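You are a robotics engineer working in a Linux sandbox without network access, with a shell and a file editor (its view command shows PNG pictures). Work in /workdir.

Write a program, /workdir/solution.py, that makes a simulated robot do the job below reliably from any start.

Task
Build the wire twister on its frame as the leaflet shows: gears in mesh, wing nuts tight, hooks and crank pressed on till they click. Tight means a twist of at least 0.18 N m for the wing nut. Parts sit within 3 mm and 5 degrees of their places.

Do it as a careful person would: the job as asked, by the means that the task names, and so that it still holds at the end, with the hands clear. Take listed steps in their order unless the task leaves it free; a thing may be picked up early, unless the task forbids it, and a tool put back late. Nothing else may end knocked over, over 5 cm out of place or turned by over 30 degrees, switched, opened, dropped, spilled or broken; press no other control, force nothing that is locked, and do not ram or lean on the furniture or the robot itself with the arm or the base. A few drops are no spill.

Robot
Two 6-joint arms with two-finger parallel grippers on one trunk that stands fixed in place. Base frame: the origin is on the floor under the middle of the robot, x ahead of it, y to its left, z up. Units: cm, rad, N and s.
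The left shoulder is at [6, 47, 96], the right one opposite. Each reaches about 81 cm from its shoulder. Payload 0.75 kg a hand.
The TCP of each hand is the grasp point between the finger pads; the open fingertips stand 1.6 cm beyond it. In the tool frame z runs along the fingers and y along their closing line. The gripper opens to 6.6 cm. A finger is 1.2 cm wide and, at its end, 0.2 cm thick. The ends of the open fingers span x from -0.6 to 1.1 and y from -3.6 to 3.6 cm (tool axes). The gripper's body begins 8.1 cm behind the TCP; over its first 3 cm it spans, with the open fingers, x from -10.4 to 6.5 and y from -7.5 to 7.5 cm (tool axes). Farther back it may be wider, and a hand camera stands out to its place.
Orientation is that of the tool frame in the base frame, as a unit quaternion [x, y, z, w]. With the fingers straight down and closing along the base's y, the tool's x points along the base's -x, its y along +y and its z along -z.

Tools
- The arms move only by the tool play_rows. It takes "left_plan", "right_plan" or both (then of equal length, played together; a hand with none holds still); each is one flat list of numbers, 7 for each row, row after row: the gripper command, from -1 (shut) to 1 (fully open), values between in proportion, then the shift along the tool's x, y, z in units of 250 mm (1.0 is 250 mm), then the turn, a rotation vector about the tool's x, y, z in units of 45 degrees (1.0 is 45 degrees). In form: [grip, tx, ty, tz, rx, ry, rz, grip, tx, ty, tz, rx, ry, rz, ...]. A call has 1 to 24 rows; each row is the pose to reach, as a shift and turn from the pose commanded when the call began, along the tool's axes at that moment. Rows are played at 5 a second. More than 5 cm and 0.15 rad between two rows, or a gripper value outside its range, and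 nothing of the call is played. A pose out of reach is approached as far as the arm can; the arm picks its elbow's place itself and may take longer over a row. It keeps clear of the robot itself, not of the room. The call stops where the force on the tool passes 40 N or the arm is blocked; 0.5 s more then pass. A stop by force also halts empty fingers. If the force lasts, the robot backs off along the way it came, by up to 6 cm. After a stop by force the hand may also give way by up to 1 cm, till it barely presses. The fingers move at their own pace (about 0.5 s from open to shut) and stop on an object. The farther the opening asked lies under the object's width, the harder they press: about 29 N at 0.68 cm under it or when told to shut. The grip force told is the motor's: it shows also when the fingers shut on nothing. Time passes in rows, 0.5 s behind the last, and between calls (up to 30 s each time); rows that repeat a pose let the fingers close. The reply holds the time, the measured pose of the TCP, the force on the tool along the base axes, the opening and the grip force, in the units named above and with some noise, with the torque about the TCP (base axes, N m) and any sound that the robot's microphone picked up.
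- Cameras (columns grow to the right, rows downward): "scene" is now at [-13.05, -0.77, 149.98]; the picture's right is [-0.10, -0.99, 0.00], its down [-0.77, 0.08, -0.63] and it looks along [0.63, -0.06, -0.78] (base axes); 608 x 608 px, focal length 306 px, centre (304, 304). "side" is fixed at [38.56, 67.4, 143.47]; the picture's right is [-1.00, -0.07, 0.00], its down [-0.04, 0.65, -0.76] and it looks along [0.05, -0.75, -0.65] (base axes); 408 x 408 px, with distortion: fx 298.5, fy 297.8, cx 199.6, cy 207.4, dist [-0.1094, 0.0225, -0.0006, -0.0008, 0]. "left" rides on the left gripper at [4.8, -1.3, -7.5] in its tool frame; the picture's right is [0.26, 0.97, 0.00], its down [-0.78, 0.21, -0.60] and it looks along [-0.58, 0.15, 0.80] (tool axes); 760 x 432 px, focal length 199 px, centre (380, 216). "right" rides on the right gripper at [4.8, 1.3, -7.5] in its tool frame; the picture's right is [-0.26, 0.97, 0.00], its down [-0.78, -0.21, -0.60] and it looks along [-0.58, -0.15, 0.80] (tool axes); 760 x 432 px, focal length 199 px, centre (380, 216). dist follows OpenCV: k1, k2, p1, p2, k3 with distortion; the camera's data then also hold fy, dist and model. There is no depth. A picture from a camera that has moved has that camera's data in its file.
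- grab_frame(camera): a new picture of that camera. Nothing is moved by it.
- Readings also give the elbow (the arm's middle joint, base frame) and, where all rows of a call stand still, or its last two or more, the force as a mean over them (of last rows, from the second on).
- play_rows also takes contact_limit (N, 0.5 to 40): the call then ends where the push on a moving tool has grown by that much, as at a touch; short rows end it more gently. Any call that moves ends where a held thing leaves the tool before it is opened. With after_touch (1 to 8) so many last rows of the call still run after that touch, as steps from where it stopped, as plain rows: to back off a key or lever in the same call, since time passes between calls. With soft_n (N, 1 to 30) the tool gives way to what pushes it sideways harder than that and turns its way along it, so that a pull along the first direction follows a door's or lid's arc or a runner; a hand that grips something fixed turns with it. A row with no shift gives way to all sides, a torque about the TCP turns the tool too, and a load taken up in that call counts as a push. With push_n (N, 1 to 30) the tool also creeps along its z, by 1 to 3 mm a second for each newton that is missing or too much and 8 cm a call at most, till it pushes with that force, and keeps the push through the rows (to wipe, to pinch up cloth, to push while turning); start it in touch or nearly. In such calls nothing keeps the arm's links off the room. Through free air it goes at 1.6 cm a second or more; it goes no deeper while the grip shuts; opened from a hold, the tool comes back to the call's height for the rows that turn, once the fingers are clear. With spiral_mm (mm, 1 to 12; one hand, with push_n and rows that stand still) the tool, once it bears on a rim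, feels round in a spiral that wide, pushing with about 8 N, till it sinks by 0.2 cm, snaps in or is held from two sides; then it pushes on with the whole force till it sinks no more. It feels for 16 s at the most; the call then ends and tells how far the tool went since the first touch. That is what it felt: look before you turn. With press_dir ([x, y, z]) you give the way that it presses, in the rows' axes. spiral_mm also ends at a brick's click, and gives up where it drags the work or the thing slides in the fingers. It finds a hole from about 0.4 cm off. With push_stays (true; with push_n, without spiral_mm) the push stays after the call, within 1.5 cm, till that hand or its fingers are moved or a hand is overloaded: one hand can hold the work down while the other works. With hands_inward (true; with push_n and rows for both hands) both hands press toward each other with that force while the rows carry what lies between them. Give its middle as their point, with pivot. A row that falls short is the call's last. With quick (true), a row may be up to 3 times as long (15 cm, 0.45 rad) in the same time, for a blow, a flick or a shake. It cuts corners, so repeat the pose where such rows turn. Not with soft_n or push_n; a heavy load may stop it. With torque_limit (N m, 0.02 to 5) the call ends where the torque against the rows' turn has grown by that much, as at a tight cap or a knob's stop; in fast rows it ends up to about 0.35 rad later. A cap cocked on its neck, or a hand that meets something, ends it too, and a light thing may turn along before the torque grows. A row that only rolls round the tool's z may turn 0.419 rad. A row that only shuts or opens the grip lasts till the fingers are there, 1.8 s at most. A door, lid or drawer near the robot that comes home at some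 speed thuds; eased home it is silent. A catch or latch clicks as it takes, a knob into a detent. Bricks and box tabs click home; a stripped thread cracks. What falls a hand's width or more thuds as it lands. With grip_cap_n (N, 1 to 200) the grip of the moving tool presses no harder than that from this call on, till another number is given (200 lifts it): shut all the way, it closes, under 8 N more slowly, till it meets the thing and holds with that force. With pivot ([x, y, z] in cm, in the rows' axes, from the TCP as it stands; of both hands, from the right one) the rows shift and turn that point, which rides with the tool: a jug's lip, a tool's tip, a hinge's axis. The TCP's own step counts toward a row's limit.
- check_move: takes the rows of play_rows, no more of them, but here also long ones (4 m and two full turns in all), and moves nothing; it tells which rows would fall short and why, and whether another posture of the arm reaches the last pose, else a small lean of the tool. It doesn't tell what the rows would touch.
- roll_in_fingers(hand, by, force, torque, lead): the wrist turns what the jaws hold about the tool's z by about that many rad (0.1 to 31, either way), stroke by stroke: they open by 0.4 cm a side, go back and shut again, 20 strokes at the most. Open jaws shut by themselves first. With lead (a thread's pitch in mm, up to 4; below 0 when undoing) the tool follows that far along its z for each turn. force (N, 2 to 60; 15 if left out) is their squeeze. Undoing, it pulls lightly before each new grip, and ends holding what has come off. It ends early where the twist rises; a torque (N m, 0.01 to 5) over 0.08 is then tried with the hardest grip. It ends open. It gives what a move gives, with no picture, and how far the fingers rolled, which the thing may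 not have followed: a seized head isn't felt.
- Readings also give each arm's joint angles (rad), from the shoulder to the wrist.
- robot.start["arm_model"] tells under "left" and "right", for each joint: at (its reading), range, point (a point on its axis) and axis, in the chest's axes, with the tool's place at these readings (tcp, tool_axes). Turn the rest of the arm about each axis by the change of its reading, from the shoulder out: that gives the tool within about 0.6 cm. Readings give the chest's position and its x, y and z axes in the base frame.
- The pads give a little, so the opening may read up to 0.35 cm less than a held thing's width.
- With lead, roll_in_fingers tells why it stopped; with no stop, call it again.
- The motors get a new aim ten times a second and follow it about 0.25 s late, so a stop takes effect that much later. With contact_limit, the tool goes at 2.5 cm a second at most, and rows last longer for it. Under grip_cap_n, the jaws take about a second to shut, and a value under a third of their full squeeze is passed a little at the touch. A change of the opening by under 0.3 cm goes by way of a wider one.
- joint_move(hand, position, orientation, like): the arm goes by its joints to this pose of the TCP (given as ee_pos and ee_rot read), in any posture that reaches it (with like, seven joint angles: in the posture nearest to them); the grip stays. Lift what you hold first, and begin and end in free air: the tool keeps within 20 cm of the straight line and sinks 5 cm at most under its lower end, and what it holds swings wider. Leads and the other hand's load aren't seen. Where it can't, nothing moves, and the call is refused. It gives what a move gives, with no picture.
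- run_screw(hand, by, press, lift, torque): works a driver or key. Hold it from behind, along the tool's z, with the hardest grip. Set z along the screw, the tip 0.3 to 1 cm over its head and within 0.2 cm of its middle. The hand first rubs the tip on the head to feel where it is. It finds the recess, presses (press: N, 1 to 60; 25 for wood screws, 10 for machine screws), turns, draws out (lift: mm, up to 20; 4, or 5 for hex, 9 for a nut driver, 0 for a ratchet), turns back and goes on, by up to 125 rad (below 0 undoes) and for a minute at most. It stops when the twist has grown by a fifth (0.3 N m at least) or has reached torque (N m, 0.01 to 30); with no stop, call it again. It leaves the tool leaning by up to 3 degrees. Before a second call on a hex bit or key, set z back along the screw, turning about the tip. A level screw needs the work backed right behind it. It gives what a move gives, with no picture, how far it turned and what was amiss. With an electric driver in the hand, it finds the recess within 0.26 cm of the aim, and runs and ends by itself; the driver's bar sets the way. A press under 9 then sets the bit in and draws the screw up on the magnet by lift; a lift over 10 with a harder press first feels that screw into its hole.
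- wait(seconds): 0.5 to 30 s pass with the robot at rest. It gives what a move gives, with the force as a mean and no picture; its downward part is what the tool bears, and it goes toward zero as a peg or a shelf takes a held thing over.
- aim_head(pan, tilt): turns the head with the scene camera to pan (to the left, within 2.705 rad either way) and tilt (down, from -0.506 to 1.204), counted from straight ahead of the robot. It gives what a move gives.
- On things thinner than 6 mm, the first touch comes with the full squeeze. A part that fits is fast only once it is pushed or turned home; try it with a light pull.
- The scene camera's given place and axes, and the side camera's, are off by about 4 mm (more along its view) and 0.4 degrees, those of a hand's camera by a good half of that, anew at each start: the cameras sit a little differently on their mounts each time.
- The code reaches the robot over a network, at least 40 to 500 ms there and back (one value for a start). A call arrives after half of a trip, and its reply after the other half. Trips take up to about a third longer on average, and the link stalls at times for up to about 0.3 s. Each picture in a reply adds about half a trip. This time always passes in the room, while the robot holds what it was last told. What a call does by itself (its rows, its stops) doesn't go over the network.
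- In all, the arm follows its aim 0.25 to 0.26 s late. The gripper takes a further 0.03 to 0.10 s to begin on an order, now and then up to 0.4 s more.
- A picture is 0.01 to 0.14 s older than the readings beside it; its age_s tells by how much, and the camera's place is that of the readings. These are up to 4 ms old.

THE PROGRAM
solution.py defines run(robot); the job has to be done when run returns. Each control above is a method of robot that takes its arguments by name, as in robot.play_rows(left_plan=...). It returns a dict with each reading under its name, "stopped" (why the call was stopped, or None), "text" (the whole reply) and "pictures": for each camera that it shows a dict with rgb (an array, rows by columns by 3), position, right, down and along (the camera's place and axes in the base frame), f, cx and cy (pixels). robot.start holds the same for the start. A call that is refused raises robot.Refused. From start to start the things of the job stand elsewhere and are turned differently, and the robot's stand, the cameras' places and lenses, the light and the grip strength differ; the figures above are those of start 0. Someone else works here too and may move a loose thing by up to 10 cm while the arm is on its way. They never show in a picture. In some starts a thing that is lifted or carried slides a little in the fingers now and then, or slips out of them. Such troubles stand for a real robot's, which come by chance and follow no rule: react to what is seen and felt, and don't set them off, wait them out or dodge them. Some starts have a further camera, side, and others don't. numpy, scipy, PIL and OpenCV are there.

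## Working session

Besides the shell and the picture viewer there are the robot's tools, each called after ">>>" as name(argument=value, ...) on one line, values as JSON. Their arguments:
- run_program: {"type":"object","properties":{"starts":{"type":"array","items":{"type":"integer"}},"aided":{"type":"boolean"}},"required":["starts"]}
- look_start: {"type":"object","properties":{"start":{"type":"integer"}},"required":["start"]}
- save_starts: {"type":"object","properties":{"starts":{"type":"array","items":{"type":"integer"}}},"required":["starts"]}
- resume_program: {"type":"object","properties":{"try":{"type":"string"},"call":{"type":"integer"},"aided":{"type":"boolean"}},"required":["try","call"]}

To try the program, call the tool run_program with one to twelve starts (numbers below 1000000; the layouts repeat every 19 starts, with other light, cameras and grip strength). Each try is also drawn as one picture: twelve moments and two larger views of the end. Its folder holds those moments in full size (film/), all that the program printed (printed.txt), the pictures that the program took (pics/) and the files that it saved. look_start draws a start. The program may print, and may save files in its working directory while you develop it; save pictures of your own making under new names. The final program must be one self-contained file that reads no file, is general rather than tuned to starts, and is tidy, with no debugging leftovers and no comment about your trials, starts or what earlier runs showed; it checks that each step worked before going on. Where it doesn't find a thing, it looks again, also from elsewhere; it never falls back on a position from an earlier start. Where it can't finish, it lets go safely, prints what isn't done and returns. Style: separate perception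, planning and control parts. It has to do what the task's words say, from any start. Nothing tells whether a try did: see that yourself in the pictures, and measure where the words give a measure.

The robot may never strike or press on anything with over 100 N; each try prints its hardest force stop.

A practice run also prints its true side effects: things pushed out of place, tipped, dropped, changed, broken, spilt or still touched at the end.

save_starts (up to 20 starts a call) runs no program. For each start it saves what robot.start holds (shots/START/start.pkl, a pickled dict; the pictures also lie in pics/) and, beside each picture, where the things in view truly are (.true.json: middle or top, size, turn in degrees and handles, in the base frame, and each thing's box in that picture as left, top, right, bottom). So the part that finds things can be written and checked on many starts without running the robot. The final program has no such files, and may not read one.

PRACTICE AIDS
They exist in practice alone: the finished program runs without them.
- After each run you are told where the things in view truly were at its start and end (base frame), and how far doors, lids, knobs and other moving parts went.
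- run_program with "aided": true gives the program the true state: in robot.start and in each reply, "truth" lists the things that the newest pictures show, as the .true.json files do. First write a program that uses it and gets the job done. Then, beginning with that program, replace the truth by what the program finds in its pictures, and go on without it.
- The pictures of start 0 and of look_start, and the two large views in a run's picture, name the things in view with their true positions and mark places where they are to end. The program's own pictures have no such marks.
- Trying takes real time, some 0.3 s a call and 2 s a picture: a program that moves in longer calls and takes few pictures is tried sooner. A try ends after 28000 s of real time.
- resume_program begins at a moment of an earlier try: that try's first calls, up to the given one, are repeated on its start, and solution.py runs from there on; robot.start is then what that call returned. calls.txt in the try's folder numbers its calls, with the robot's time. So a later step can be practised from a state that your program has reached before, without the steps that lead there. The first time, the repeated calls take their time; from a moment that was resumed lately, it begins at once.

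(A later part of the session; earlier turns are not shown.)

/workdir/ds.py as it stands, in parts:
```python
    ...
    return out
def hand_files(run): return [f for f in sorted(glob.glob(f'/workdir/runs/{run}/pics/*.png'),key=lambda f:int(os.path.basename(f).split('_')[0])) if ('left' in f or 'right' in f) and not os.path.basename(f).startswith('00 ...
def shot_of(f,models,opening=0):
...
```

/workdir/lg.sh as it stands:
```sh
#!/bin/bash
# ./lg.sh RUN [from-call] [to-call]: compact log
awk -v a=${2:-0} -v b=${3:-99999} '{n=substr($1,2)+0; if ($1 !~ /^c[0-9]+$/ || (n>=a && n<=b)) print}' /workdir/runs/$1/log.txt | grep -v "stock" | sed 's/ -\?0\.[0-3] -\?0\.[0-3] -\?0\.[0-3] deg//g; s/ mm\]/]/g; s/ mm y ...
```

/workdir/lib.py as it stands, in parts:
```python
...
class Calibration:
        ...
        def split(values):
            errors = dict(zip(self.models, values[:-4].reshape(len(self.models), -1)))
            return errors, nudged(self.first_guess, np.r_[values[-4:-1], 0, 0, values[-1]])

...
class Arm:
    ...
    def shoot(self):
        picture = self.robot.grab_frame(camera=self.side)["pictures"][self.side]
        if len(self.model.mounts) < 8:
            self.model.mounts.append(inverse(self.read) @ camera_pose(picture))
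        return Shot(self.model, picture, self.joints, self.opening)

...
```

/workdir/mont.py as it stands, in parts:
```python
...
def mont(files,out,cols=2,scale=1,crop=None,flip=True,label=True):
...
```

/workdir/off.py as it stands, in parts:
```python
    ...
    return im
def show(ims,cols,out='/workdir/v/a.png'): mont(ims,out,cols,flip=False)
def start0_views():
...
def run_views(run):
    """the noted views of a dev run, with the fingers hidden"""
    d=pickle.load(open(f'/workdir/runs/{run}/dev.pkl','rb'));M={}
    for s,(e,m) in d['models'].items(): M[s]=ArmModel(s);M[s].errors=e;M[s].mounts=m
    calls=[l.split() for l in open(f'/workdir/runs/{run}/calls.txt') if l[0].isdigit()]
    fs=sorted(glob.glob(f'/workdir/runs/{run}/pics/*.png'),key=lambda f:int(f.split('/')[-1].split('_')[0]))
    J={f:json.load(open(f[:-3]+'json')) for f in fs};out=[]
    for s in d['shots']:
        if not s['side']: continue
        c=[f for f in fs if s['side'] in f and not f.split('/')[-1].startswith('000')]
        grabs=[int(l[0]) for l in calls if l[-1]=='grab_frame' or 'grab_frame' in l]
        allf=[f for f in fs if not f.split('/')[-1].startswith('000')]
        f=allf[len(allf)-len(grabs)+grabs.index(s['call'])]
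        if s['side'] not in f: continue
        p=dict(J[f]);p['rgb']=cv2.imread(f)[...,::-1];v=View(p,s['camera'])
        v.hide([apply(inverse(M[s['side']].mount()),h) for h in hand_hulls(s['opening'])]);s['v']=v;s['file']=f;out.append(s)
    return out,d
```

>>> run_program(starts=[32,33,34,35,36,37,38,39,40,41,42,43], aided=true)

```text
start 32: the program ran to its end; ended at 589 s after 196 calls; force stops 0; side effects: none; picture: runs/033_start32/film.png
truly, at the start (base frame, cm): flanged bush middle [34.6, 24.1, 75.5], turned -96.0 degrees; flanged bush middle [34.1, 19.2, 75.5], turned -96.0 degrees; flanged bush middle [33.6, 14.2, 75.5], turned -96.0 degrees; flanged bush middle [33.1, 9.2, 75.5], turned -96.0 degrees; flanged bush middle [32.6, 4.2, 75.5], turned -96.0 degrees; large gear middle [68.0, -25.0, 76.6], turned -91.0 degrees; small gear middle [58.2, -23.3, 77.0], turned -91.0 degrees; small gear middle [61.5, -29.2, 77.0], turned -91.0 degrees; small gear middle [58.0, -34.9, 77.0], turned -91.0 degrees; crank gear middle [67.8, -33.8, 77.0], turned -91.0 degrees; spacer sleeve middle [62.6, 28.4, 75.1], turned -122.0 degrees; spacer sleeve middle [69.2, 26.1, 75.1], turned -71.0 degrees; gear cover middle [59.7, 16.9, 75.2], turned -87.0 degrees; wing nut middle [37.6, -15.1, 75.0], turned -95.0 degrees; wing nut middle [48.9, -23.2, 75.0], turned -143.0 degrees; wire hook middle [49.3, -45.9, 76.1], turned -102.0 degrees
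truly, at the end (base frame, cm): flanged bush middle [34.6, 24.1, 75.5], turned -96.0 degrees; flanged bush middle [34.1, 19.2, 75.5], turned -96.0 degrees; flanged bush middle [33.6, 14.2, 75.5], turned -96.0 degrees; flanged bush middle [33.1, 9.2, 75.5], turned -96.0 degrees; flanged bush middle [32.6, 4.2, 75.5], turned -96.0 degrees; large gear middle [68.0, -25.0, 76.6], turned -91.0 degrees; small gear middle [58.2, -23.3, 77.0], turned -91.0 degrees; small gear middle [61.5, -29.2, 77.0], turned -91.0 degrees; small gear middle [58.0, -34.9, 77.0], turned -91.0 degrees; crank gear middle [67.8, -33.8, 77.0], turned -91.0 degrees; spacer sleeve middle [62.6, 28.4, 75.1], turned -122.0 degrees; spacer sleeve middle [69.2, 26.1, 75.1], turned -71.0 degrees; gear cover middle [59.7, 16.9, 75.2], turned -87.0 degrees; wing nut middle [37.6, -15.1, 75.0], turned -95.0 degrees; wing nut middle [48.9, -23.2, 75.0], turned -143.0 degrees; wire hook middle [49.3, -45.9, 76.1], turned -102.0 degrees
Setback: a bush is not where it was seen.
Setback: a bush is not where it was seen.
Setback: a bush is not where it was seen.
Giving up: a bush is not where it was seen
Not done: crank bush, far bush, middle bush, near bush, left bush, large gear, left gear, far gear, near gear, crank gear, far sleeve, near sleeve, cover, near wing nut, far wing nut, left hook, far hook, near hook, crank.

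start 33: the program ran to its end; ended at 1286 s after 524 calls; force stops 0; side effects: none; picture: runs/033_start33/film.png
truly, at the start (base frame, cm): flanged bush middle [34.0, 21.8, 75.5], turned -69.0 degrees; flanged bush middle [35.9, 17.2, 75.5], turned -69.0 degrees; flanged bush middle [37.7, 12.5, 75.5], turned -69.0 degrees; flanged bush middle [39.5, 7.9, 75.5], turned -69.0 degrees; flanged bush middle [41.3, 3.2, 75.5], turned -69.0 degrees; large gear middle [67.2, -25.2, 76.6], turned -101.0 degrees; small gear middle [57.8, -22.0, 77.0], turned -101.0 degrees; small gear middle [60.0, -28.3, 77.0], turned -101.0 degrees; small gear middle [55.6, -33.3, 77.0], turned -101.0 degrees; crank gear middle [65.5, -33.8, 77.0], turned -101.0 degrees; spacer sleeve middle [54.5, 31.0, 75.1], turned -99.0 degrees; spacer sleeve middle [47.8, 25.6, 75.1], turned -108.0 degrees; gear cover middle [57.9, 16.5, 75.2], turned -84.0 degrees; wing nut middle [44.9, -22.1, 75.0], turned -98.0 degrees; wing nut middle [34.6, -23.6, 75.0], turned -145.0 degrees; wire hook middle [37.8, -31.1, 76.1], turned -57.0 degrees
truly, at the end (base frame, cm): flanged bush middle [56.5, 0.7, 76.3], turned -113.0 degrees; flanged bush middle [52.8, -5.6, 76.3], turned -122.0 degrees; flanged bush middle [60.2, -5.6, 76.3], turned -94.0 degrees; flanged bush middle [56.5, -3.5, 76.3], turned -85.0 degrees; flanged bush middle [56.5, -8.4, 76.3], turned -87.0 degrees; large gear middle [56.5, -3.5, 77.8], turned -81.0 degrees; small gear middle [60.2, -5.7, 78.2], turned -67.0 degrees; small gear middle [56.5, 0.7, 78.2], turned -92.0 degrees; small gear middle [52.8, -5.7, 78.2], turned -76.0 degrees; crank gear middle [56.5, -8.4, 78.2], turned -64.0 degrees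; spacer sleeve middle [54.5, 31.0, 75.1], turned -99.0 degrees; spacer sleeve middle [61.3, 1.5, 77.7], turned -91.0 degrees; gear cover middle [57.9, 16.5, 75.2], turned -84.0 degrees; wing nut middle [44.9, -22.1, 75.0], turned -98.0 degrees; wing nut middle [34.6, -23.6, 75.0], turned -145.0 degrees; wire hook middle [37.8, -31.1, 76.1], turned -57.0 degrees
Setback: a sleeve is not where it was seen.
Setback: a sleeve is not where it was seen.
Setback: no sleeve is to be found.
Setback: no sleeve is to be found.
Setback: no sleeve is to be found.
Giving up: no sleeve is to be found
Not done: near sleeve, cover, near wing nut, far wing nut, left hook, far hook, near hook, crank.

start 34: the program ran to its end; ended at 1583 s after 658 calls; force stops 0; side effects: none; picture: runs/033_start34/film.png
truly, at the start (base frame, cm): flanged bush middle [42.3, 15.2, 75.5], turned -124.0 degrees; flanged bush middle [39.6, 11.0, 75.5], turned -124.0 degrees; flanged bush middle [36.8, 6.9, 75.5], turned -124.0 degrees; flanged bush middle [34.0, 2.7, 75.5], turned -124.0 degrees; flanged bush middle [31.2, -1.4, 75.5], turned -124.0 degrees; large gear middle [67.3, -25.1, 76.6], turned -104.0 degrees; small gear middle [58.1, -21.4, 77.0], turned -104.0 degrees; small gear middle [60.0, -27.9, 77.0], turned -104.0 degrees; small gear middle [55.3, -32.7, 77.0], turned -104.0 degrees; crank gear middle [65.2, -33.7, 77.0], turned -104.0 degrees; spacer sleeve middle [52.9, 33.5, 75.1], turned -104.0 degrees; spacer sleeve middle [64.9, 28.3, 75.1], turned -67.0 degrees; gear cover middle [59.6, 15.8, 75.2], turned -102.0 degrees; wing nut middle [33.8, -9.2, 75.0], turned -67.0 degrees; wing nut middle [42.7, -18.8, 75.0], turned -98.0 degrees; wire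 hook middle [47.8, -35.1, 76.1], turned -80.0 degrees
truly, at the end (base frame, cm): flanged bush middle [57.7, 17.3, 76.3], turned -79.0 degrees; flanged bush middle [61.6, 11.0, 76.3], turned -158.0 degrees; flanged bush middle [58.0, 8.2, 76.3], turned -145.0 degrees; flanged bush middle [57.8, 13.1, 76.3], turned -132.0 degrees; flanged bush middle [54.2, 10.8, 76.3], turned -129.0 degrees; large gear middle [57.9, 13.0, 77.8], turned -82.0 degrees; small gear middle [61.6, 11.1, 78.2], turned -97.0 degrees; small gear middle [57.7, 17.3, 78.2], turned -47.0 degrees; small gear middle [54.2, 10.8, 78.2], turned -70.0 degrees; crank gear middle [58.0, 8.2, 78.2], turned -58.0 degrees; spacer sleeve middle [53.4, 4.8, 77.7], turned 179.0 degrees; spacer sleeve middle [62.4, 18.3, 77.7], turned -68.0 degrees; gear cover middle [57.9, 11.6, 80.0], turned -88.0 degrees; wing nut middle [53.4, 4.8, 80.6], turned -54.0 degrees; wire hook middle [47.8, -35.1, 76.1], turned -80.0 degrees; wire hook middle [47.9, -29.8, 76.1], turned -59.0 degrees
Setback: a wing nut is not where it was seen.
Setback: no wing nut is to be found.
Setback: a wing nut is not where it was seen.
Giving up: a wing nut is not where it was seen
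Not done: far wing nut, left hook, far hook, near hook, crank.

start 35: the program ran to its end; ended at 1878 s after 758 calls; force stops 0; side effects: none; picture: runs/033_start35/film.png
truly, at the start (base frame, cm): flanged bush middle [42.1, 26.4, 75.5], turned -89.0 degrees; flanged bush middle [42.1, 21.4, 75.5], turned -89.0 degrees; flanged bush middle [42.2, 16.4, 75.5], turned -89.0 degrees; flanged bush middle [42.3, 11.4, 75.5], turned -89.0 degrees; flanged bush middle [42.4, 6.4, 75.5], turned -89.0 degrees; large gear middle [63.9, -22.7, 76.6], turned -89.0 degrees; small gear middle [54.1, -21.5, 77.0], turned -89.0 degrees; small gear middle [57.6, -27.3, 77.0], turned -89.0 degrees; small gear middle [54.3, -33.1, 77.0], turned -89.0 degrees; crank gear middle [64.1, -31.5, 77.0], turned -89.0 degrees; spacer sleeve middle [51.9, 14.5, 75.1], turned -129.0 degrees; spacer sleeve middle [54.5, 29.8, 75.1], turned -114.0 degrees; gear cover middle [62.8, 16.9, 75.2], turned -85.0 degrees; wing nut middle [44.8, -17.3, 75.0], turned -74.0 degrees; wing nut middle [39.7, -19.3, 75.0], turned -114.0 degrees; wire hook middle [45.2, -40.0, 76.1], turned -76.0 degrees
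truly, at the end (base frame, cm): flanged bush middle [56.2, 0.4, 76.3], turned -139.0 degrees; flanged bush middle [52.6, -6.0, 76.3], turned -149.0 degrees; flanged bush middle [56.3, -3.8, 76.3], turned -135.0 degrees; flanged bush middle [60.0, -5.9, 76.3], turned -106.0 degrees; flanged bush middle [56.3, -8.7, 76.3], turned -105.0 degrees; large gear middle [56.3, -3.8, 77.8], turned -73.0 degrees; small gear middle [60.0, -5.9, 78.2], turned -39.0 degrees; small gear middle [56.2, 0.4, 78.2], turned -31.0 degrees; small gear middle [52.6, -6.0, 78.2], turned -93.0 degrees; crank gear middle [56.4, -8.6, 78.2], turned -46.0 degrees; spacer sleeve middle [61.0, 1.3, 77.7], turned -173.0 degrees; spacer sleeve middle [51.6, -12.1, 77.7], turned 177.0 degrees; gear cover middle [56.3, -5.3, 80.0], turned -89.0 degrees; wing nut middle [51.6, -12.0, 80.6], turned -54.0 degrees; wing nut middle [60.9, 1.3, 80.6], turned 24.0 degrees; wire hook middle [52.6, -6.0, 81.9], turned -84.0 degrees
The wire twister is built.

start 36: the program ran to its end; ended at 873 s after 336 calls; force stops 0; side effects: none; picture: runs/033_start36/film.png
truly, at the start (base frame, cm): flanged bush middle [39.1, 19.3, 75.5], turned -115.0 degrees; flanged bush middle [37.0, 14.7, 75.5], turned -115.0 degrees; flanged bush middle [34.9, 10.2, 75.5], turned -115.0 degrees; flanged bush middle [32.8, 5.7, 75.5], turned -115.0 degrees; flanged bush middle [30.6, 1.2, 75.5], turned -115.0 degrees; large gear middle [67.3, -22.4, 76.6], turned -87.0 degrees; small gear middle [57.4, -21.4, 77.0], turned -87.0 degrees; small gear middle [61.1, -27.0, 77.0], turned -87.0 degrees; small gear middle [57.9, -33.0, 77.0], turned -87.0 degrees; crank gear middle [67.7, -31.1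, 77.0], turned -87.0 degrees; spacer sleeve middle [47.9, 23.3, 75.1], turned -111.0 degrees; spacer sleeve middle [70.5, 18.3, 75.1], turned -101.0 degrees; gear cover middle [61.4, 15.2, 75.2], turned -90.0 degrees; wing nut middle [37.4, -17.9, 75.0], turned -104.0 degrees; wing nut middle [43.7, -17.4, 75.0], turned -86.0 degrees; wire hook middle [36.9, -36.9, 76.1], turned -103.0 degrees
truly, at the end (base frame, cm): flanged bush middle [56.5, 0.7, 76.3], turned -156.0 degrees; flanged bush middle [52.8, -5.7, 76.3], turned -160.0 degrees; flanged bush middle [56.5, -8.4, 76.3], turned -141.0 degrees; flanged bush middle [60.2, -5.7, 76.3], turned -125.0 degrees; flanged bush middle [56.5, -3.5, 76.3], turned -152.0 degrees; large gear middle [57.3, -3.7, 78.6], turned -61.0 degrees; small gear middle [57.4, -21.4, 77.0], turned -87.0 degrees; small gear middle [61.1, -27.0, 77.0], turned -87.0 degrees; small gear middle [57.9, -33.0, 77.0], turned -87.0 degrees; crank gear middle [67.7, -31.1, 77.0], turned -87.0 degrees; spacer sleeve middle [47.9, 23.3, 75.1], turned -111.0 degrees; spacer sleeve middle [70.5, 18.3, 75.1], turned -101.0 degrees; gear cover middle [61.4, 15.2, 75.2], turned -90.0 degrees; wing nut middle [37.4, -17.9, 75.0], turned -104.0 degrees; wing nut middle [43.7, -17.4, 75.0], turned -86.0 degrees; wire hook middle [36.9, -36.9, 76.1], turned -103.0 degrees
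Setback: the right arm was stopped on its way.
Setback: no large gear is to be found.
Setback: no large gear is to be found.
Giving up: no large gear is to be found
Not done: large gear, left gear, far gear, near gear, crank gear, far sleeve, near sleeve, cover, near wing nut, far wing nut, left hook, far hook, near hook, crank.

start 37: the program ran to its end; ended at 1821 s after 715 calls; force stops 0; side effects: none; picture: runs/033_start37/film.png
truly, at the start (base frame, cm): flanged bush middle [40.3, 17.5, 75.5], turned -119.0 degrees; flanged bush middle [37.8, 13.2, 75.5], turned -119.0 degrees; flanged bush middle [35.4, 8.8, 75.5], turned -119.0 degrees; flanged bush middle [32.9, 4.5, 75.5], turned -119.0 degrees; flanged bush middle [30.5, 0.1, 75.5], turned -119.0 degrees; large gear middle [65.2, -22.1, 76.6], turned -91.0 degrees; small gear middle [55.5, -20.5, 77.0], turned -91.0 degrees; small gear middle [58.7, -26.4, 77.0], turned -91.0 degrees; small gear middle [55.2, -32.1, 77.0], turned -91.0 degrees; crank gear middle [65.0, -30.9, 77.0], turned -91.0 degrees; spacer sleeve middle [50.8, 26.3, 75.1], turned -106.0 degrees; spacer sleeve middle [46.3, 23.8, 75.1], turned -68.0 degrees; gear cover middle [62.1, 16.1, 75.2], turned -101.0 degrees; wing nut middle [44.3, -20.4, 75.0], turned -66.0 degrees; wing nut middle [40.2, -28.2, 75.0], turned -129.0 degrees; wire hook middle [48.4, -27.5, 76.1], turned -118.0 degrees
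truly, at the end (base frame, cm): flanged bush middle [56.9, 1.2, 76.3], turned -165.0 degrees; flanged bush middle [60.1, -5.4, 76.3], turned -146.0 degrees; flanged bush middle [52.8, -4.9, 76.3], turned -143.0 degrees; large gear middle [56.6, -3.0, 77.8], turned -77.0 degrees; small gear middle [60.1, -5.4, 78.2], turned -118.0 degrees; small gear middle [56.9, 1.2, 78.2], turned -107.0 degrees; small gear middle [52.8, -4.9, 78.2], turned -93.0 degrees; crank gear middle [56.3, -7.9, 78.2], turned -51.0 degrees; spacer sleeve middle [61.6, 1.7, 77.7], turned -92.0 degrees; spacer sleeve middle [51.4, -10.9, 77.7], turned -125.0 degrees; gear cover middle [56.5, -4.5, 80.0], turned -93.0 degrees; wing nut middle [51.3, -10.9, 80.6], turned -67.0 degrees; wing nut middle [61.6, 1.8, 80.6], turned 61.0 degrees; wire hook middle [60.1, -5.4, 81.9], turned -126.0 degrees; wire hook middle [56.9, 1.2, 81.9], turned -77.0 degrees; wire hook middle [52.8, -4.9, 81.9], turned -1.0 degrees
The wire twister is built.

start 38: the program ran to its end; ended at 1835 s after 746 calls; force stops 0; side effects: none; picture: runs/033_start38/film.png
truly, at the start (base frame, cm): flanged bush middle [35.6, 25.4, 75.5], turned -86.0 degrees; flanged bush middle [36.0, 20.4, 75.5], turned -86.0 degrees; flanged bush middle [36.4, 15.5, 75.5], turned -86.0 degrees; flanged bush middle [36.7, 10.5, 75.5], turned -86.0 degrees; flanged bush middle [37.1, 5.5, 75.5], turned -86.0 degrees; large gear middle [67.1, -22.8, 76.6], turned -85.0 degrees; small gear middle [57.2, -22.3, 77.0], turned -85.0 degrees; small gear middle [61.1, -27.8, 77.0], turned -85.0 degrees; small gear middle [58.2, -33.8, 77.0], turned -85.0 degrees; crank gear middle [67.8, -31.6, 77.0],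 turned -85.0 degrees; spacer sleeve middle [46.9, 29.6, 75.1], turned -109.0 degrees; spacer sleeve middle [51.8, 22.5, 75.1], turned -58.0 degrees; gear cover middle [62.8, 15.4, 75.2], turned -93.0 degrees; wing nut middle [42.2, -22.3, 75.0], turned -79.0 degrees; wing nut middle [46.2, -18.9, 75.0], turned -93.0 degrees; wire hook middle [47.6, -40.6, 76.1], turned -94.0 degrees
truly, at the end (base frame, cm): flanged bush middle [56.5, 1.5, 76.3], turned -43.0 degrees; flanged bush middle [52.9, -5.0, 76.3], turned -128.0 degrees; flanged bush middle [56.5, -2.8, 76.3], turned -110.0 degrees; flanged bush middle [60.2, -4.8, 76.3], turned -107.0 degrees; flanged bush middle [56.7, -7.6, 76.3], turned -105.0 degrees; large gear middle [56.5, -2.8, 77.8], turned -63.0 degrees; small gear middle [60.2, -4.8, 78.2], turned -90.0 degrees; small gear middle [56.5, 1.5, 78.2], turned -77.0 degrees; small gear middle [52.9, -5.0, 78.2], turned -68.0 degrees; crank gear middle [56.7, -7.6, 78.2], turned -56.0 degrees; spacer sleeve middle [52.0, -11.1, 77.7], turned -174.0 degrees; spacer sleeve middle [61.2, 2.4, 77.7], turned -40.0 degrees; gear cover middle [56.5, -4.2, 80.0], turned -89.0 degrees; wing nut middle [52.0, -11.1, 80.6], turned -50.0 degrees; wing nut middle [61.1, 2.5, 80.6], turned 53.0 degrees; wire hook middle [52.9, -5.0, 81.9], turned -31.0 degrees
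Setback: the left arm was stopped on its way.
The wire twister is built.

start 39: the program ran to its end; ended at 2127 s after 885 calls; force stops 1, the hardest at 40 N; side effects: none; picture: runs/033_start39/film.png
truly, at the start (base frame, cm): flanged bush middle [44.3, 18.3, 75.5], turned -87.0 degrees; flanged bush middle [44.6, 13.3, 75.5], turned -87.0 degrees; flanged bush middle [44.8, 8.3, 75.5], turned -87.0 degrees; flanged bush middle [45.0, 3.3, 75.5], turned -87.0 degrees; flanged bush middle [45.3, -1.7, 75.5], turned -87.0 degrees; large gear middle [63.3, -24.0, 76.6], turned -81.0 degrees; small gear middle [53.4, -24.2, 77.0], turned -81.0 degrees; small gear middle [57.7, -29.4, 77.0], turned -81.0 degrees; small gear middle [55.2, -35.6, 77.0], turned -81.0 degrees; crank gear middle [64.7, -32.7, 77.0], turned -81.0 degrees; spacer sleeve middle [51.8, 31.6, 75.1], turned -57.0 degrees; spacer sleeve middle [58.9, 28.5, 75.1], turned -101.0 degrees; gear cover middle [59.3, 16.1, 75.2], turned -87.0 degrees; wing nut middle [41.8, -8.9, 75.0], turned -56.0 degrees; wing nut middle [35.1, -22.7, 75.0], turned -126.0 degrees; wire hook middle [46.7, -28.8, 76.1], turned -96.0 degrees
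truly, at the end (base frame, cm): flanged bush middle [52.0, -5.6, 76.3], turned -62.0 degrees; flanged bush middle [55.6, 0.8, 76.3], turned -43.0 degrees; flanged bush middle [55.7, -3.5, 76.3], turned -100.0 degrees; flanged bush middle [59.4, -5.6, 76.3], turned -95.0 degrees; flanged bush middle [55.7, -8.4, 76.3], turned -98.0 degrees; large gear middle [55.6, -3.6, 77.8], turned -62.0 degrees; small gear middle [59.4, -5.7, 78.2], turned -102.0 degrees; small gear middle [55.7, 0.8, 78.2], turned -19.0 degrees; small gear middle [52.0, -5.6, 78.2], turned -76.0 degrees; crank gear middle [55.7, -8.4, 78.2], turned -35.0 degrees; spacer sleeve middle [50.9, -11.7, 77.7], turned -131.0 degrees; spacer sleeve middle [60.4, 1.5, 77.7], turned -102.0 degrees; gear cover middle [55.6, -5.0, 80.0], turned -89.0 degrees; wing nut middle [51.0, -11.7, 80.6], turned -50.0 degrees; wing nut middle [60.4, 1.6, 80.6], turned 61.0 degrees; wire hook middle [52.0, -5.6, 81.9], turned -78.0 degrees
Setback: the left arm was stopped on its way.
Setback: the cover does not go into its place.
The wire twister is built.

start 40: the program ran to its end; ended at 2007 s after 855 calls; force stops 34, the hardest at 40 N; side effects: none; picture: runs/033_start40/film.png
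truly, at the start (base frame, cm): flanged bush middle [35.9, 26.0, 75.5], turned -80.0 degrees; flanged bush middle [36.8, 21.1, 75.5], turned -80.0 degrees; flanged bush middle [37.6, 16.2, 75.5], turned -80.0 degrees; flanged bush middle [38.5, 11.2, 75.5], turned -80.0 degrees; flanged bush middle [39.4, 6.3, 75.5], turned -80.0 degrees; large gear middle [66.8, -22.0, 76.6], turned -89.0 degrees; small gear middle [57.0, -20.8, 77.0], turned -89.0 degrees; small gear middle [60.5, -26.5, 77.0], turned -89.0 degrees; small gear middle [57.1, -32.4, 77.0], turned -89.0 degrees; crank gear middle [66.9, -30.8, 77.0], turned -89.0 degrees; spacer sleeve middle [48.8, 28.1, 75.1], turned -67.0 degrees; spacer sleeve middle [52.0, 24.1, 75.1], turned -69.0 degrees; gear cover middle [65.6, 15.9, 75.2], turned -102.0 degrees; wing nut middle [41.8, -15.8, 75.0], turned -50.0 degrees; wing nut middle [42.0, -30.8, 75.0], turned -152.0 degrees; wire hook middle [49.3, -41.9, 76.1], turned -117.0 degrees
truly, at the end (base frame, cm): flanged bush middle [56.4, 0.9, 76.3], turned -41.0 degrees; flanged bush middle [53.0, -5.7, 76.3], turned -40.0 degrees; flanged bush middle [56.6, -3.4, 76.3], turned -102.0 degrees; flanged bush middle [60.3, -5.3, 76.3], turned -102.0 degrees; flanged bush middle [56.8, -8.2, 76.3], turned -97.0 degrees; large gear middle [56.6, -3.4, 77.8], turned -66.0 degrees; small gear middle [60.3, -5.3, 78.2], turned -85.0 degrees; small gear middle [56.3, 0.9, 78.2], turned -36.0 degrees; small gear middle [53.0, -5.7, 78.2], turned -60.0 degrees; crank gear middle [56.8, -8.2, 78.2], turned -51.0 degrees; spacer sleeve middle [61.0, 1.9, 77.7], turned -40.0 degrees; spacer sleeve middle [52.3, -11.7, 77.7], turned -128.0 degrees; gear cover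 middle [56.6, -4.9, 80.0], turned -87.0 degrees; wing nut middle [52.2, -11.8, 80.6], turned -55.0 degrees; wing nut middle [61.0, 1.9, 80.6], turned 74.0 degrees; wire hook middle [60.3, -5.3, 81.9], turned -25.0 degrees
Setback: the frame does not slide to its place.
The wire twister is built.

start 41: the program ran to its end; ended at 1523 s after 472 calls; force stops 0; side effects: none; picture: runs/033_start41/film.png
truly, at the start (base frame, cm): flanged bush middle [38.1, 27.1, 75.5], turned -99.0 degrees; flanged bush middle [37.3, 22.2, 75.5], turned -99.0 degrees; flanged bush middle [36.5, 17.2, 75.5], turned -99.0 degrees; flanged bush middle [35.7, 12.3, 75.5], turned -99.0 degrees; flanged bush middle [35.0, 7.4, 75.5], turned -99.0 degrees; large gear middle [62.1, -23.7, 76.6], turned -92.0 degrees; small gear middle [52.3, -22.0, 77.0], turned -92.0 degrees; small gear middle [55.5, -27.9, 77.0], turned -92.0 degrees; small gear middle [51.9, -33.6, 77.0], turned -92.0 degrees; crank gear middle [61.8, -32.5, 77.0], turned -92.0 degrees; spacer sleeve middle [46.7, 22.1, 75.1], turned -90.0 degrees; spacer sleeve middle [70.0, 22.1, 75.1], turned -79.0 degrees; gear cover middle [59.6, 17.1, 75.2], turned -91.0 degrees; wing nut middle [39.7, -18.8, 75.0], turned -75.0 degrees; wing nut middle [35.7, -20.7, 75.0], turned -90.0 degrees; wire hook middle [36.4, -38.6, 76.1], turned -78.0 degrees
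truly, at the end (base frame, cm): flanged bush middle [38.3, 38.7, 74.9], turned 11.0 degrees; flanged bush middle [56.5, -3.5, 76.3], turned -152.0 degrees; flanged bush middle [60.2, -5.7, 76.3], turned -158.0 degrees; flanged bush middle [35.5, 12.3, 75.7], turned -136.0 degrees; flanged bush middle [56.5, -8.4, 76.3], turned -127.0 degrees; large gear middle [62.1, -23.7, 76.6], turned -92.0 degrees; small gear middle [52.3, -22.0, 77.0], turned -92.0 degrees; small gear middle [55.5, -27.9, 77.0], turned -92.0 degrees; small gear middle [51.9, -33.6, 77.0], turned -92.0 degrees; crank gear middle [61.8, -32.5, 77.0], turned -92.0 degrees; spacer sleeve middle [46.7, 22.1, 75.1], turned -90.0 degrees; spacer sleeve middle [70.0, 22.1, 75.1], turned -79.0 degrees; gear cover middle [59.6, 17.1, 75.2], turned -91.0 degrees; wing nut middle [39.7, -18.8, 75.0], turned -75.0 degrees; wing nut middle [35.7, -20.7, 75.0], turned -90.0 degrees; wire hook middle [36.4, -38.6, 76.1], turned -78.0 degrees
Setback: the right arm was stopped on its way.
Setback: a bush is not where it was seen.
Setback: a bush is not where it was seen.
Setback: the left arm was stopped on its way.
Setback: there is no way to pass a bush to the right hand.
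Setback: there is no way to pass a bush to the right hand.
Giving up: there is no way to pass a bush to the right hand
Not done: near bush, left bush, large gear, left gear, far gear, near gear, crank gear, far sleeve, near sleeve, cover, near wing nut, far wing nut, left hook, far hook, near hook, crank.

start 42: the program ran to its end; ended at 2319 s after 893 calls; force stops 0; side effects: none; picture: runs/033_start42/film.png
truly, at the start (base frame, cm): flanged bush middle [43.6, 22.9, 75.5], turned -107.0 degrees; flanged bush middle [42.1, 18.1, 75.5], turned -107.0 degrees; flanged bush middle [40.7, 13.3, 75.5], turned -107.0 degrees; flanged bush middle [39.2, 8.5, 75.5], turned -107.0 degrees; flanged bush middle [37.7, 3.7, 75.5], turned -107.0 degrees; large gear middle [64.7, -23.9, 76.6], turned -99.0 degrees; small gear middle [55.2, -21.0, 77.0], turned -99.0 degrees; small gear middle [57.7, -27.3, 77.0], turned -99.0 degrees; small gear middle [53.5, -32.5, 77.0], turned -99.0 degrees; crank gear middle [63.4, -32.6, 77.0], turned -99.0 degrees; spacer sleeve middle [49.8, 28.5, 75.1], turned -106.0 degrees; spacer sleeve middle [67.3, 29.2, 75.1], turned -74.0 degrees; gear cover middle [59.3, 16.5, 75.2], turned -99.0 degrees; wing nut middle [43.1, -17.9, 75.0], turned -63.0 degrees; wing nut middle [47.8, -21.7, 75.0], turned -99.0 degrees; wire hook middle [42.2, -34.2, 76.1], turned -85.0 degrees
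truly, at the end (base frame, cm): flanged bush middle [56.9, 1.1, 76.3], turned -76.0 degrees; flanged bush middle [53.0, -5.1, 76.3], turned -77.0 degrees; flanged bush middle [56.8, -3.2, 76.3], turned -127.0 degrees; flanged bush middle [60.3, -5.4, 76.3], turned -127.0 degrees; flanged bush middle [56.6, -8.0, 76.3], turned -131.0 degrees; large gear middle [56.8, -3.2, 77.8], turned -82.0 degrees; small gear middle [53.0, -5.1, 78.2], turned -78.0 degrees; small gear middle [60.3, -5.4, 78.2], turned -102.0 degrees; small gear middle [56.9, 1.1, 78.2], turned -94.0 degrees; crank gear middle [56.6, -8.0, 78.2], turned -68.0 degrees; spacer sleeve middle [51.7, -11.1, 77.7], turned -173.0 degrees; spacer sleeve middle [61.7, 1.7, 77.7], turned -140.0 degrees; gear cover middle [56.7, -4.6, 80.0], turned -92.0 degrees; wing nut middle [51.7, -11.2, 80.6], turned -63.0 degrees; wing nut middle [61.6, 1.8, 80.6], turned 50.0 degrees; wire hook middle [53.0, -5.1, 81.9], turned -104.0 degrees
Setback: the middle bush does not go into its place.
The wire twister is built.

start 43: the program ran to its end; ended at 2076 s after 856 calls; force stops 0; side effects: none; picture: runs/033_start43/film.png
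truly, at the start (base frame, cm): flanged bush middle [43.5, 25.7, 75.5], turned -115.0 degrees; flanged bush middle [41.4, 21.2, 75.5], turned -115.0 degrees; flanged bush middle [39.3, 16.7, 75.5], turned -115.0 degrees; flanged bush middle [37.2, 12.1, 75.5], turned -115.0 degrees; flanged bush middle [35.1, 7.6, 75.5], turned -115.0 degrees; large gear middle [62.9, -21.2, 76.6], turned -86.0 degrees; small gear middle [53.0, -20.5, 77.0], turned -86.0 degrees; small gear middle [56.8, -26.0, 77.0], turned -86.0 degrees; small gear middle [53.8, -32.0, 77.0], turned -86.0 degrees; crank gear middle [63.5, -30.0, 77.0], turned -86.0 degrees; spacer sleeve middle [62.5, 29.4, 75.1], turned -75.0 degrees; spacer sleeve middle [53.4, 26.9, 75.1], turned -94.0 degrees; gear cover middle [57.9, 15.2, 75.2], turned -99.0 degrees; wing nut middle [33.4, -10.4, 75.0], turned -32.0 degrees; wing nut middle [41.0, -26.3, 75.0], turned -144.0 degrees; wire hook middle [38.6, -40.8, 76.1], turned -60.0 degrees
truly, at the end (base frame, cm): flanged bush middle [56.3, 1.4, 76.3], turned -165.0 degrees; flanged bush middle [52.8, -5.2, 76.3], turned -87.0 degrees; flanged bush middle [56.4, -3.0, 76.3], turned -67.0 degrees; flanged bush middle [60.1, -5.0, 76.3], turned -137.0 degrees; flanged bush middle [56.6, -7.8, 76.3], turned -138.0 degrees; large gear middle [56.4, -3.0, 77.8], turned -69.0 degrees; small gear middle [60.2, -4.9, 78.2], turned -46.0 degrees; small gear middle [56.3, 1.4, 78.2], turned 4.0 degrees; small gear middle [52.8, -5.2, 78.2], turned -56.0 degrees; crank gear middle [56.6, -7.8, 78.2], turned -75.0 degrees; spacer sleeve middle [61.0, 2.2, 77.7], turned -76.0 degrees; spacer sleeve middle [51.9, -11.3, 77.7], turned -156.0 degrees; gear cover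 middle [56.4, -4.4, 80.0], turned -88.0 degrees; wing nut middle [51.9, -11.3, 80.6], turned -56.0 degrees; wing nut middle [61.0, 2.3, 80.6], turned -106.0 degrees; wire hook middle [38.6, -40.8, 76.1], turned -60.0 degrees
Setback: the far hook does not go into its place.
Setback: the fingers have missed a hook.
Setback: a hook is not where it was seen.
Giving up: a hook is not where it was seen
Not done: far hook, near hook, crank.
```

```bash
cd /workdir
for s in 32 33 34 36 41 43 38 39 40 42; do echo "== $s"; grep -h "SETBACK\|GAVE\|TEXT" runs/033_start$s/log.txt | grep -v "torque grew\|heard: snap" | cut -c1-170 | awk '{k=$0; sub(/^c[0-9]+/,"",k); gsub(/[0-9]+/,"",k); if(k!=p) print; p=k}' | head -14; done; grep -h "CHECKPOINT 20" runs/033_*/log.txt
```

```text
== 32
c66 SETBACK a bush is not where it was seen
c194 GAVE UP a bush is not where it was seen
== 33
c246 SETBACK a sleeve is not where it was seen
c379 SETBACK no sleeve is to be found
c523 GAVE UP no sleeve is to be found
== 34
c500 SETBACK a wing nut is not where it was seen
c545 SETBACK no wing nut is to be found
c601 SETBACK a wing nut is not where it was seen
c656 GAVE UP a wing nut is not where it was seen
== 36
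c190   TEXT play_rows stopped in row 17 (right hand): the held thing left the tool; the commanded pose is now the measured one
c190 SETBACK the right arm was stopped on its way
c239 SETBACK no large gear is to be found
c335 GAVE UP no large gear is to be found
== 41
c105   TEXT play_rows stopped in row 8 (right hand): the held thing left the tool; the commanded pose is now the measured one
c105 SETBACK the right arm was stopped on its way
c158 SETBACK a bush is not where it was seen
c311   TEXT play_rows stopped in row 8 (left hand): the held thing left the tool; the commanded pose is now the measured one
c311 SETBACK the left arm was stopped on its way
c364 SETBACK there is no way to pass a bush to the right hand
c470 GAVE UP there is no way to pass a bush to the right hand
== 43
c717 SETBACK the far hook does not go into its place
c760 SETBACK the fingers have missed a hook
c808 SETBACK a hook is not where it was seen
c854 GAVE UP a hook is not where it was seen
== 38
c282   TEXT play_rows stopped in row 4 (left hand): the held thing left the tool; the commanded pose is now the measured one
c282 SETBACK the left arm was stopped on its way
== 39
c320   TEXT play_rows stopped in row 6 (left hand): the force on the tool passed its limit at 40 N (the readings are from after the stop); the commanded pose is now the m
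c320 SETBACK the left arm was stopped on its way
c446 SETBACK the cover does not go into its place
== 40
c498   TEXT play_rows stopped in row 4 (left hand): the force on the tool passed its limit at 40 N (the readings are from after the stop); the commanded pose is now the m
c564 SETBACK the frame does not slide to its place
== 42
c185 SETBACK the middle bush does not go into its place
c756 CHECKPOINT 20 t=1869 cpu=223 rss=327
c713 CHECKPOINT 20 t=1812 cpu=245 rss=326
c744 CHECKPOINT 20 t=1827 cpu=247 rss=326
c883 CHECKPOINT 20 t=2119 cpu=307 rss=326
c853 CHECKPOINT 20 t=1998 cpu=260 rss=324
c891 CHECKPOINT 20 t=2310 cpu=307 rss=324
```

```bash
cd /workdir && ./lg.sh 033_start32 | head -12; grep stock runs/033_start32/log.txt | head -3 | cut -c1-700; echo; ./lg.sh 033_start33 235 310 | head -12; grep stock runs/033_start33/log.txt | sed -n '1p;4p' | cut -c1-700; echo; ./lg.sh 033_start34 480 602 | head -30;  grep stock runs/033_start34/log.txt | cut -c1-600 | sed -n '1p;$p'; cat mont.py | head -30
```

```text
c4 scene (.92 .22)
c35 calibrated .82 [56.5 -3.46 76.65] .22
c35 CHECKPOINT 0 t=96 cpu=30 rss=325
c63 CHECKPOINT 1 t=188 cpu=68 rss=325
c64 PLAN bush right [18. 64.19 37.44] .25 [33.16 9.16 74.65]
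c66 look .38 [-4.6 -3.4 0] #1 T(4.0 3.8 -.5)
c66 SETBACK a bush is not where it was seen
c68 frame .86 [0 -.1 .0] #2
c96 PLAN bush right [18. 64.18 37.43] .25 [33.18 9.17 74.65]
c98 look .31 [-3.5 -4.9 0] #3 T(2.7 5.2 -.5)
c98 SETBACK a bush is not where it was seen
c100 frame .83 [.2 .0 .0] #4
c49 stock ((bush 34.60 24.10 1.22) (bush 33.60 14.20 1.12) (bush 33.20 9.20 1.10) (bush 34.10 19.10 1.03) (bush 32.70 4.20 0.96) (large  68.20 -24.80 0.80) (crank  68.10 -33.70 0.74) (small  58.20 -34.90 1.05) (small  58.40 -23.20 0.96) (small  61.70 -29.10 0.90) (sleeve 62.50 28.40 0.89) (sleeve 69.20 26.20 0.86) (cover 59.70 18.50 1.05) (wing n 49.10 -23.20 0.85) (wing n 37.30 -14.70 0.74) (hook 49.10 -40.90 1.06) (hook 49.40 -45.90 1.06) (hook 43.80 -37.40 1.02))
c63 stock ((bush 34.60 24.10 1.22) (bush 33.60 14.20 1.12) (bush 34.20 19.10 1.11) (bush 33.20 9.20 1.10) (bush 32.70 4.20 0.96) (large  68.20 -24.90 0.82) (crank  68.10 -33.70 0.74) (small  58.20 -34.90 1.05) (small  58.40 -23.30 0.98) (small  61.70 -29.20 0.93) (sleeve 62.60 28.50 0.90) (sleeve 69.20 26.20 0.86) (cover 59.70 18.50 1.22) (wing n 49.10 -23.20 0.85) (wing n 57.20 -14.50 0.76) (hook 43.80 -37.40 1.10) (hook 49.10 -40.90 1.06) (hook 49.40 -45.90 1.06) (crank 36.50 -22.30 1.12))
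c81 stock ((bush 34.60 24.10 1.22) (bush 33.60 14.20 1.11) (bush 33.20 9.20 1.10) (bush 34.10 19.10 1.07) (bush 32.70 4.20 0.91) (large  68.30 -24.80 0.77) (crank  68.10 -33.70 0.76) (small  58.20 -34.90 0.99) (small  58.40 -23.20 0.90) (small  61.70 -29.10 0.83) (sleeve 62.50 28.50 0.88) (sleeve 69.10 26.20 0.85) (cover 59.60 18.50 1.02) (wing n 37.00 -14.50 0.69) (wing n 49.00 -23.20 0.67) (hook 49.10 -40.90 1.09) (hook 49.40 -45.90 1.02) (hook 43.80 -37.40 1.00))

c235 mouth miss [.5 -.1 1.1]
c236 lowered [-.1 -.2 5.6]
c237 pressed [-.3 -.5 .0]
c241 frame .59 [.2 .1 0] #66
c241 large 1.01 [.8 1.5 .0] #67 T(3.7 2.0 -1.7)
c241 slot 1.10 [.2 .3 .0] #68 T(4.7 2.8 -1.7)
c241 CHECKPOINT 11 t=548 cpu=104 rss=326
c243 PLAN sleeve left [ 39. -58.6 -49.87] 2.20 [54.27 30.76 74.17]
c246 look .38 [-2.3 3.0 0] #69 T(4.6 -.6 -1.7)
c246 SETBACK a sleeve is not where it was seen
c250 frame .69 [.3 -.5 .0] #70
c263 PLAN sleeve left [ 39. -58.8 -49.89] 2.22 [54.22 30.58 74.17]
c49 stock ((bush 35.50 17.00 1.12) (bush 33.70 21.70 1.05) (bush 37.30 12.30 1.01) (bush 40.80 3.00 0.91) (bush 39.00 7.70 0.75) (large  66.70 -25.70 1.09) (crank  64.90 -34.30 0.87) (small  57.30 -22.30 1.26) (small  59.50 -28.70 1.17) (small  55.00 -33.80 1.16) (sleeve 54.30 30.80 0.86) (sleeve 47.50 25.30 0.77) (cover 57.30 17.70 1.10) (wing n 44.30 -22.40 1.05) (wing n 34.00 -23.80 0.84) (hook 37.10 -31.30 1.06) (hook 61.70 -44.50 1.02) (hook 42.70 -35.70 0.99) (crank 30.90 -31.20 1.00))
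c297 stock ((sleeve 47.40 25.40 0.98) (cover 57.30 17.70 1.06) (wing n 44.30 -22.40 0.93) (wing n 34.00 -23.80 0.82) (hook 37.10 -31.30 1.14) (hook 42.70 -35.60 1.07) (hook 61.70 -44.40 1.05) (crank 30.80 -31.10 1.20))

c480 look .95 [-1.8 -.4 0 mm .0 0 .5 deg] #103 T(-10.2 -8.1 .3 mm yaw -1 tilt 0)
c482 hover 1.06 [.1 -.2 -.2] #104 T(-10.3 -7.9 .5 mm yaw -1 tilt 0)
c486 closed 3.50 [-.1 .1 1.4] [.33 .01 2.08]
c490 held 3.50 .61 [-.1 -.4 0] #105 T(-7.8 -7.0 0 mm yaw -1 tilt 1)
c496 PLAN wing nut left [ 18. -95.64 4.14] .62 [30. -6. 73.97]
c498 look .93 [1.8 -2.6 0] #106 T(-8.8 -2.4 .3)
c500 hover .00 [.1 -2.0 -.2 mm .0 .0 7.4 deg] #107
c500 SETBACK a wing nut is not where it was seen
c502 frame .58 [-.1 .1 0] #108
c545 SETBACK no wing nut is to be found
c547 frame .56 [0 .0 0] #109
c549 frame .50 [-.9 1.0 0] #110
c549 slot .16 [0 0 -1.8 mm 0 0 139.5 deg] #111
c551 frame .50 [.0 .4 0] #112
c551 slot .05 [0 .0 -1.5 mm 0 0 134.3 deg] #113
c599 relay at [30. -7. 73.97]
c599 PLAN wing nut right [ . 88.88 83.96] 2.18 [ 55.43 -34.39 73.97]
c601 look .19 [-.2 -5.3 0 mm 0 .0 -12.5 deg] #114
c601 SETBACK a wing nut is not where it was seen
c49 stock ((bush 42.80 16.10 1.23) (bush 34.70 3.30 1.03) (bush 37.40 7.50 0.89) (bush 40.20 11.70 0.85) (large  68.80 -23.90 0.93) (crank  66.70 -32.60 0.75) (small  59.50 -20.30 1.15) (small  56.70 -31.70 1.12) (small  61.40 -26.80 1.08) (sleeve 53.10 34.60 0.92) (sleeve 65.20 29.60 0.88) (cover 60.30 18.50 1.05) (wing n 34.80 -8.30 1.11) (wing n 43.90 -17.90 1.03) (hook 55.10 -44.70 1.02) (hook 49.20 -34.20 0.98) (hook 49.20 -28.80 0.92) (crank 41.50 -26.50 1.12))
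c648 stock ((wing n 40.30 -30.40 0.65) (hook 49.40 -28.90 1.13) (hook 49.10 -34.10 1.06) (hook 55.10 -44.70 1.03) (crank 41.40 -26.50 1.08))
import cv2,numpy as np,sys,glob
def mont(files,out,cols=2,scale=1,crop=None,flip=True,label=True):
    ims=[]
    for f in files:
        im=cv2.imread(f) if isinstance(f,str) else f
        if flip and im.shape[1]==760: im=im[::-1,::-1]
        if crop: im=im[crop[1]:crop[3],crop[0]:crop[2]]
        im=cv2.resize(im,None,fx=scale,fy=scale,interpolation=cv2.INTER_CUBIC if scale>=1 else cv2.INTER_AREA)
        if label and isinstance(f,str): cv2.putText(im,f.split('/')[-1][:-4],(3,14),0,.5,(0,255,255),1)
        ims.append(im)
    h=max(i.shape[0] for i in ims);w=max(i.shape[1] for i in ims)
    ims=[cv2.copyMakeBorder(i,0,h-i.shape[0],0,w-i.shape[1],0) for i in ims]
    while len(ims)%cols: ims.append(np.zeros_like(ims[0]))
    cv2.imwrite(out,np.vstack([np.hstack(ims[i:i+cols]) for i in range(0,len(ims),cols)]))
def zoom(f,box,s,gamma=1,flip=False,grid=20):
    im=cv2.imread(f) if isinstance(f,str) else f
    x0,y0,x1,y1=[int(b) for b in box]
    im=cv2.copyMakeBorder(im,200,200,200,200,0)[y0+200:y1+200,x0+200:x1+200]
    im=(255*(im/255.)**gamma).astype('u1')
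    im=cv2.resize(im,None,fx=s,fy=s,interpolation=cv2.INTER_CUBIC)
    if grid:
      for x in range(-(-x0//grid)*grid,x1,grid):
        cv2.line(im,((x-x0)*s,0),((x-x0)*s,6),(0,255,255),1);cv2.putText(im,str(x),((x-x0)*s+2,16),0,.35,(0,255,255),1)
        for y in range(-(-y0//grid)*grid,y1,grid): cv2.circle(im,((x-x0)*s,(y-y0)*s),1,(0,0,255),-1)
      for y in range(-(-y0//grid)*grid,y1,grid): cv2.putText(im,str(y),(1,(y-y0)*s+4),0,.35,(0,255,255),1)
    return im
```

```bash
cd /workdir && cat > ov.py <<'E'
"""ov.py RUN:n,n ... -> montage of dev overlays; pic(run,call) = file of the picture of that call"""
import sys,glob,cv2,os
from mont import mont
def pics(run):
    calls=[l.split() for l in open(f'/workdir/runs/{run}/calls.txt') if l[0].isdigit()]
    g=[int(l[0]) for l in calls if 'grab_frame' in ' '.join(l)]
    fs=[f for f in sorted(glob.glob(f'/workdir/runs/{run}/pics/*.png'),key=lambda f:int(os.path.basename(f).split('_')[0])) if not os.path.basename(f).startswith('000')]
    return dict(zip(g,fs))
if __name__=='__main__':
    ims=[]
    for a in sys.argv[2:]:
        r,n=a.split(':');r=r.replace('_','_start') if 'start' not in r else r
        for k in n.split(','):
            if k[0]=='c': ims.append(cv2.imread(pics(r)[int(k[1:])])[::-1,::-1].copy())
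            else: ims.append(cv2.imread(f'/workdir/runs/{r}/d{int(k):03d}.png'))
    mont(ims,'/workdir/v/a.png',int(sys.argv[1]),flip=False)
E
head -5 runs/033_start32/calls.txt; python3 ov.py 4 033_32:1,3 033_33:69,71 033_34:106,107,114 033_41:10; ./lg.sh 033_start41 95 160 | head -20
```

```text
1 1.9 s joint_move
2 3.5 s joint_move
3 4.8 s aim_head
4 5.0 s grab_frame
5 17.2 s play_rows
c96 frame .86 [.1 0 0] #5
c96 slot .81 [-.3 .3 0] #6 T(-3.2 -7.4 -.6)
c96 CHECKPOINT 2 t=300 cpu=91 rss=326
c96 PLAN bush right [30. 63.43 37.69] .74 [35.79 12.55 74.66]
c98 look .66 [.2 2.1 .0] #7 T(-1.0 -5.6 -.6)
c100 hover .81 [-.6 -.5 .5] #8 T(-.5 -5.2 -1.2)
c103 closed 1.86 [-.8 -.3 -.1] [1.2 .07 2.69]
c105 TEXT play_rows stopped in row 8 (right hand): the held thing left the tool; the commanded pose is now the measured one
c105 SETBACK the right arm was stopped on its way
c109 frame .90 [-.4 -.4 .0] #9
c111 frame .93 [.1 .2 0 mm 0 0 -.4 deg] #10
c111 slot .27 [2.0 2.4 .0] #11
c113 frame .83 [.1 .3 0] #12
c113 slot .20 [-2.4 2.5 .0] #13
c155 PLAN bush right [30. 63.92 37.7 ] .74 [35.34 12.94 74.66]
c158 look .45 [-4.2 -7.5 .0] #14 T(5.8 .1 -5.6 mm yaw -0 tilt 43)
c158 SETBACK a bush is not where it was seen
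c160 frame .85 [-.3 -.6 .0] #15
```

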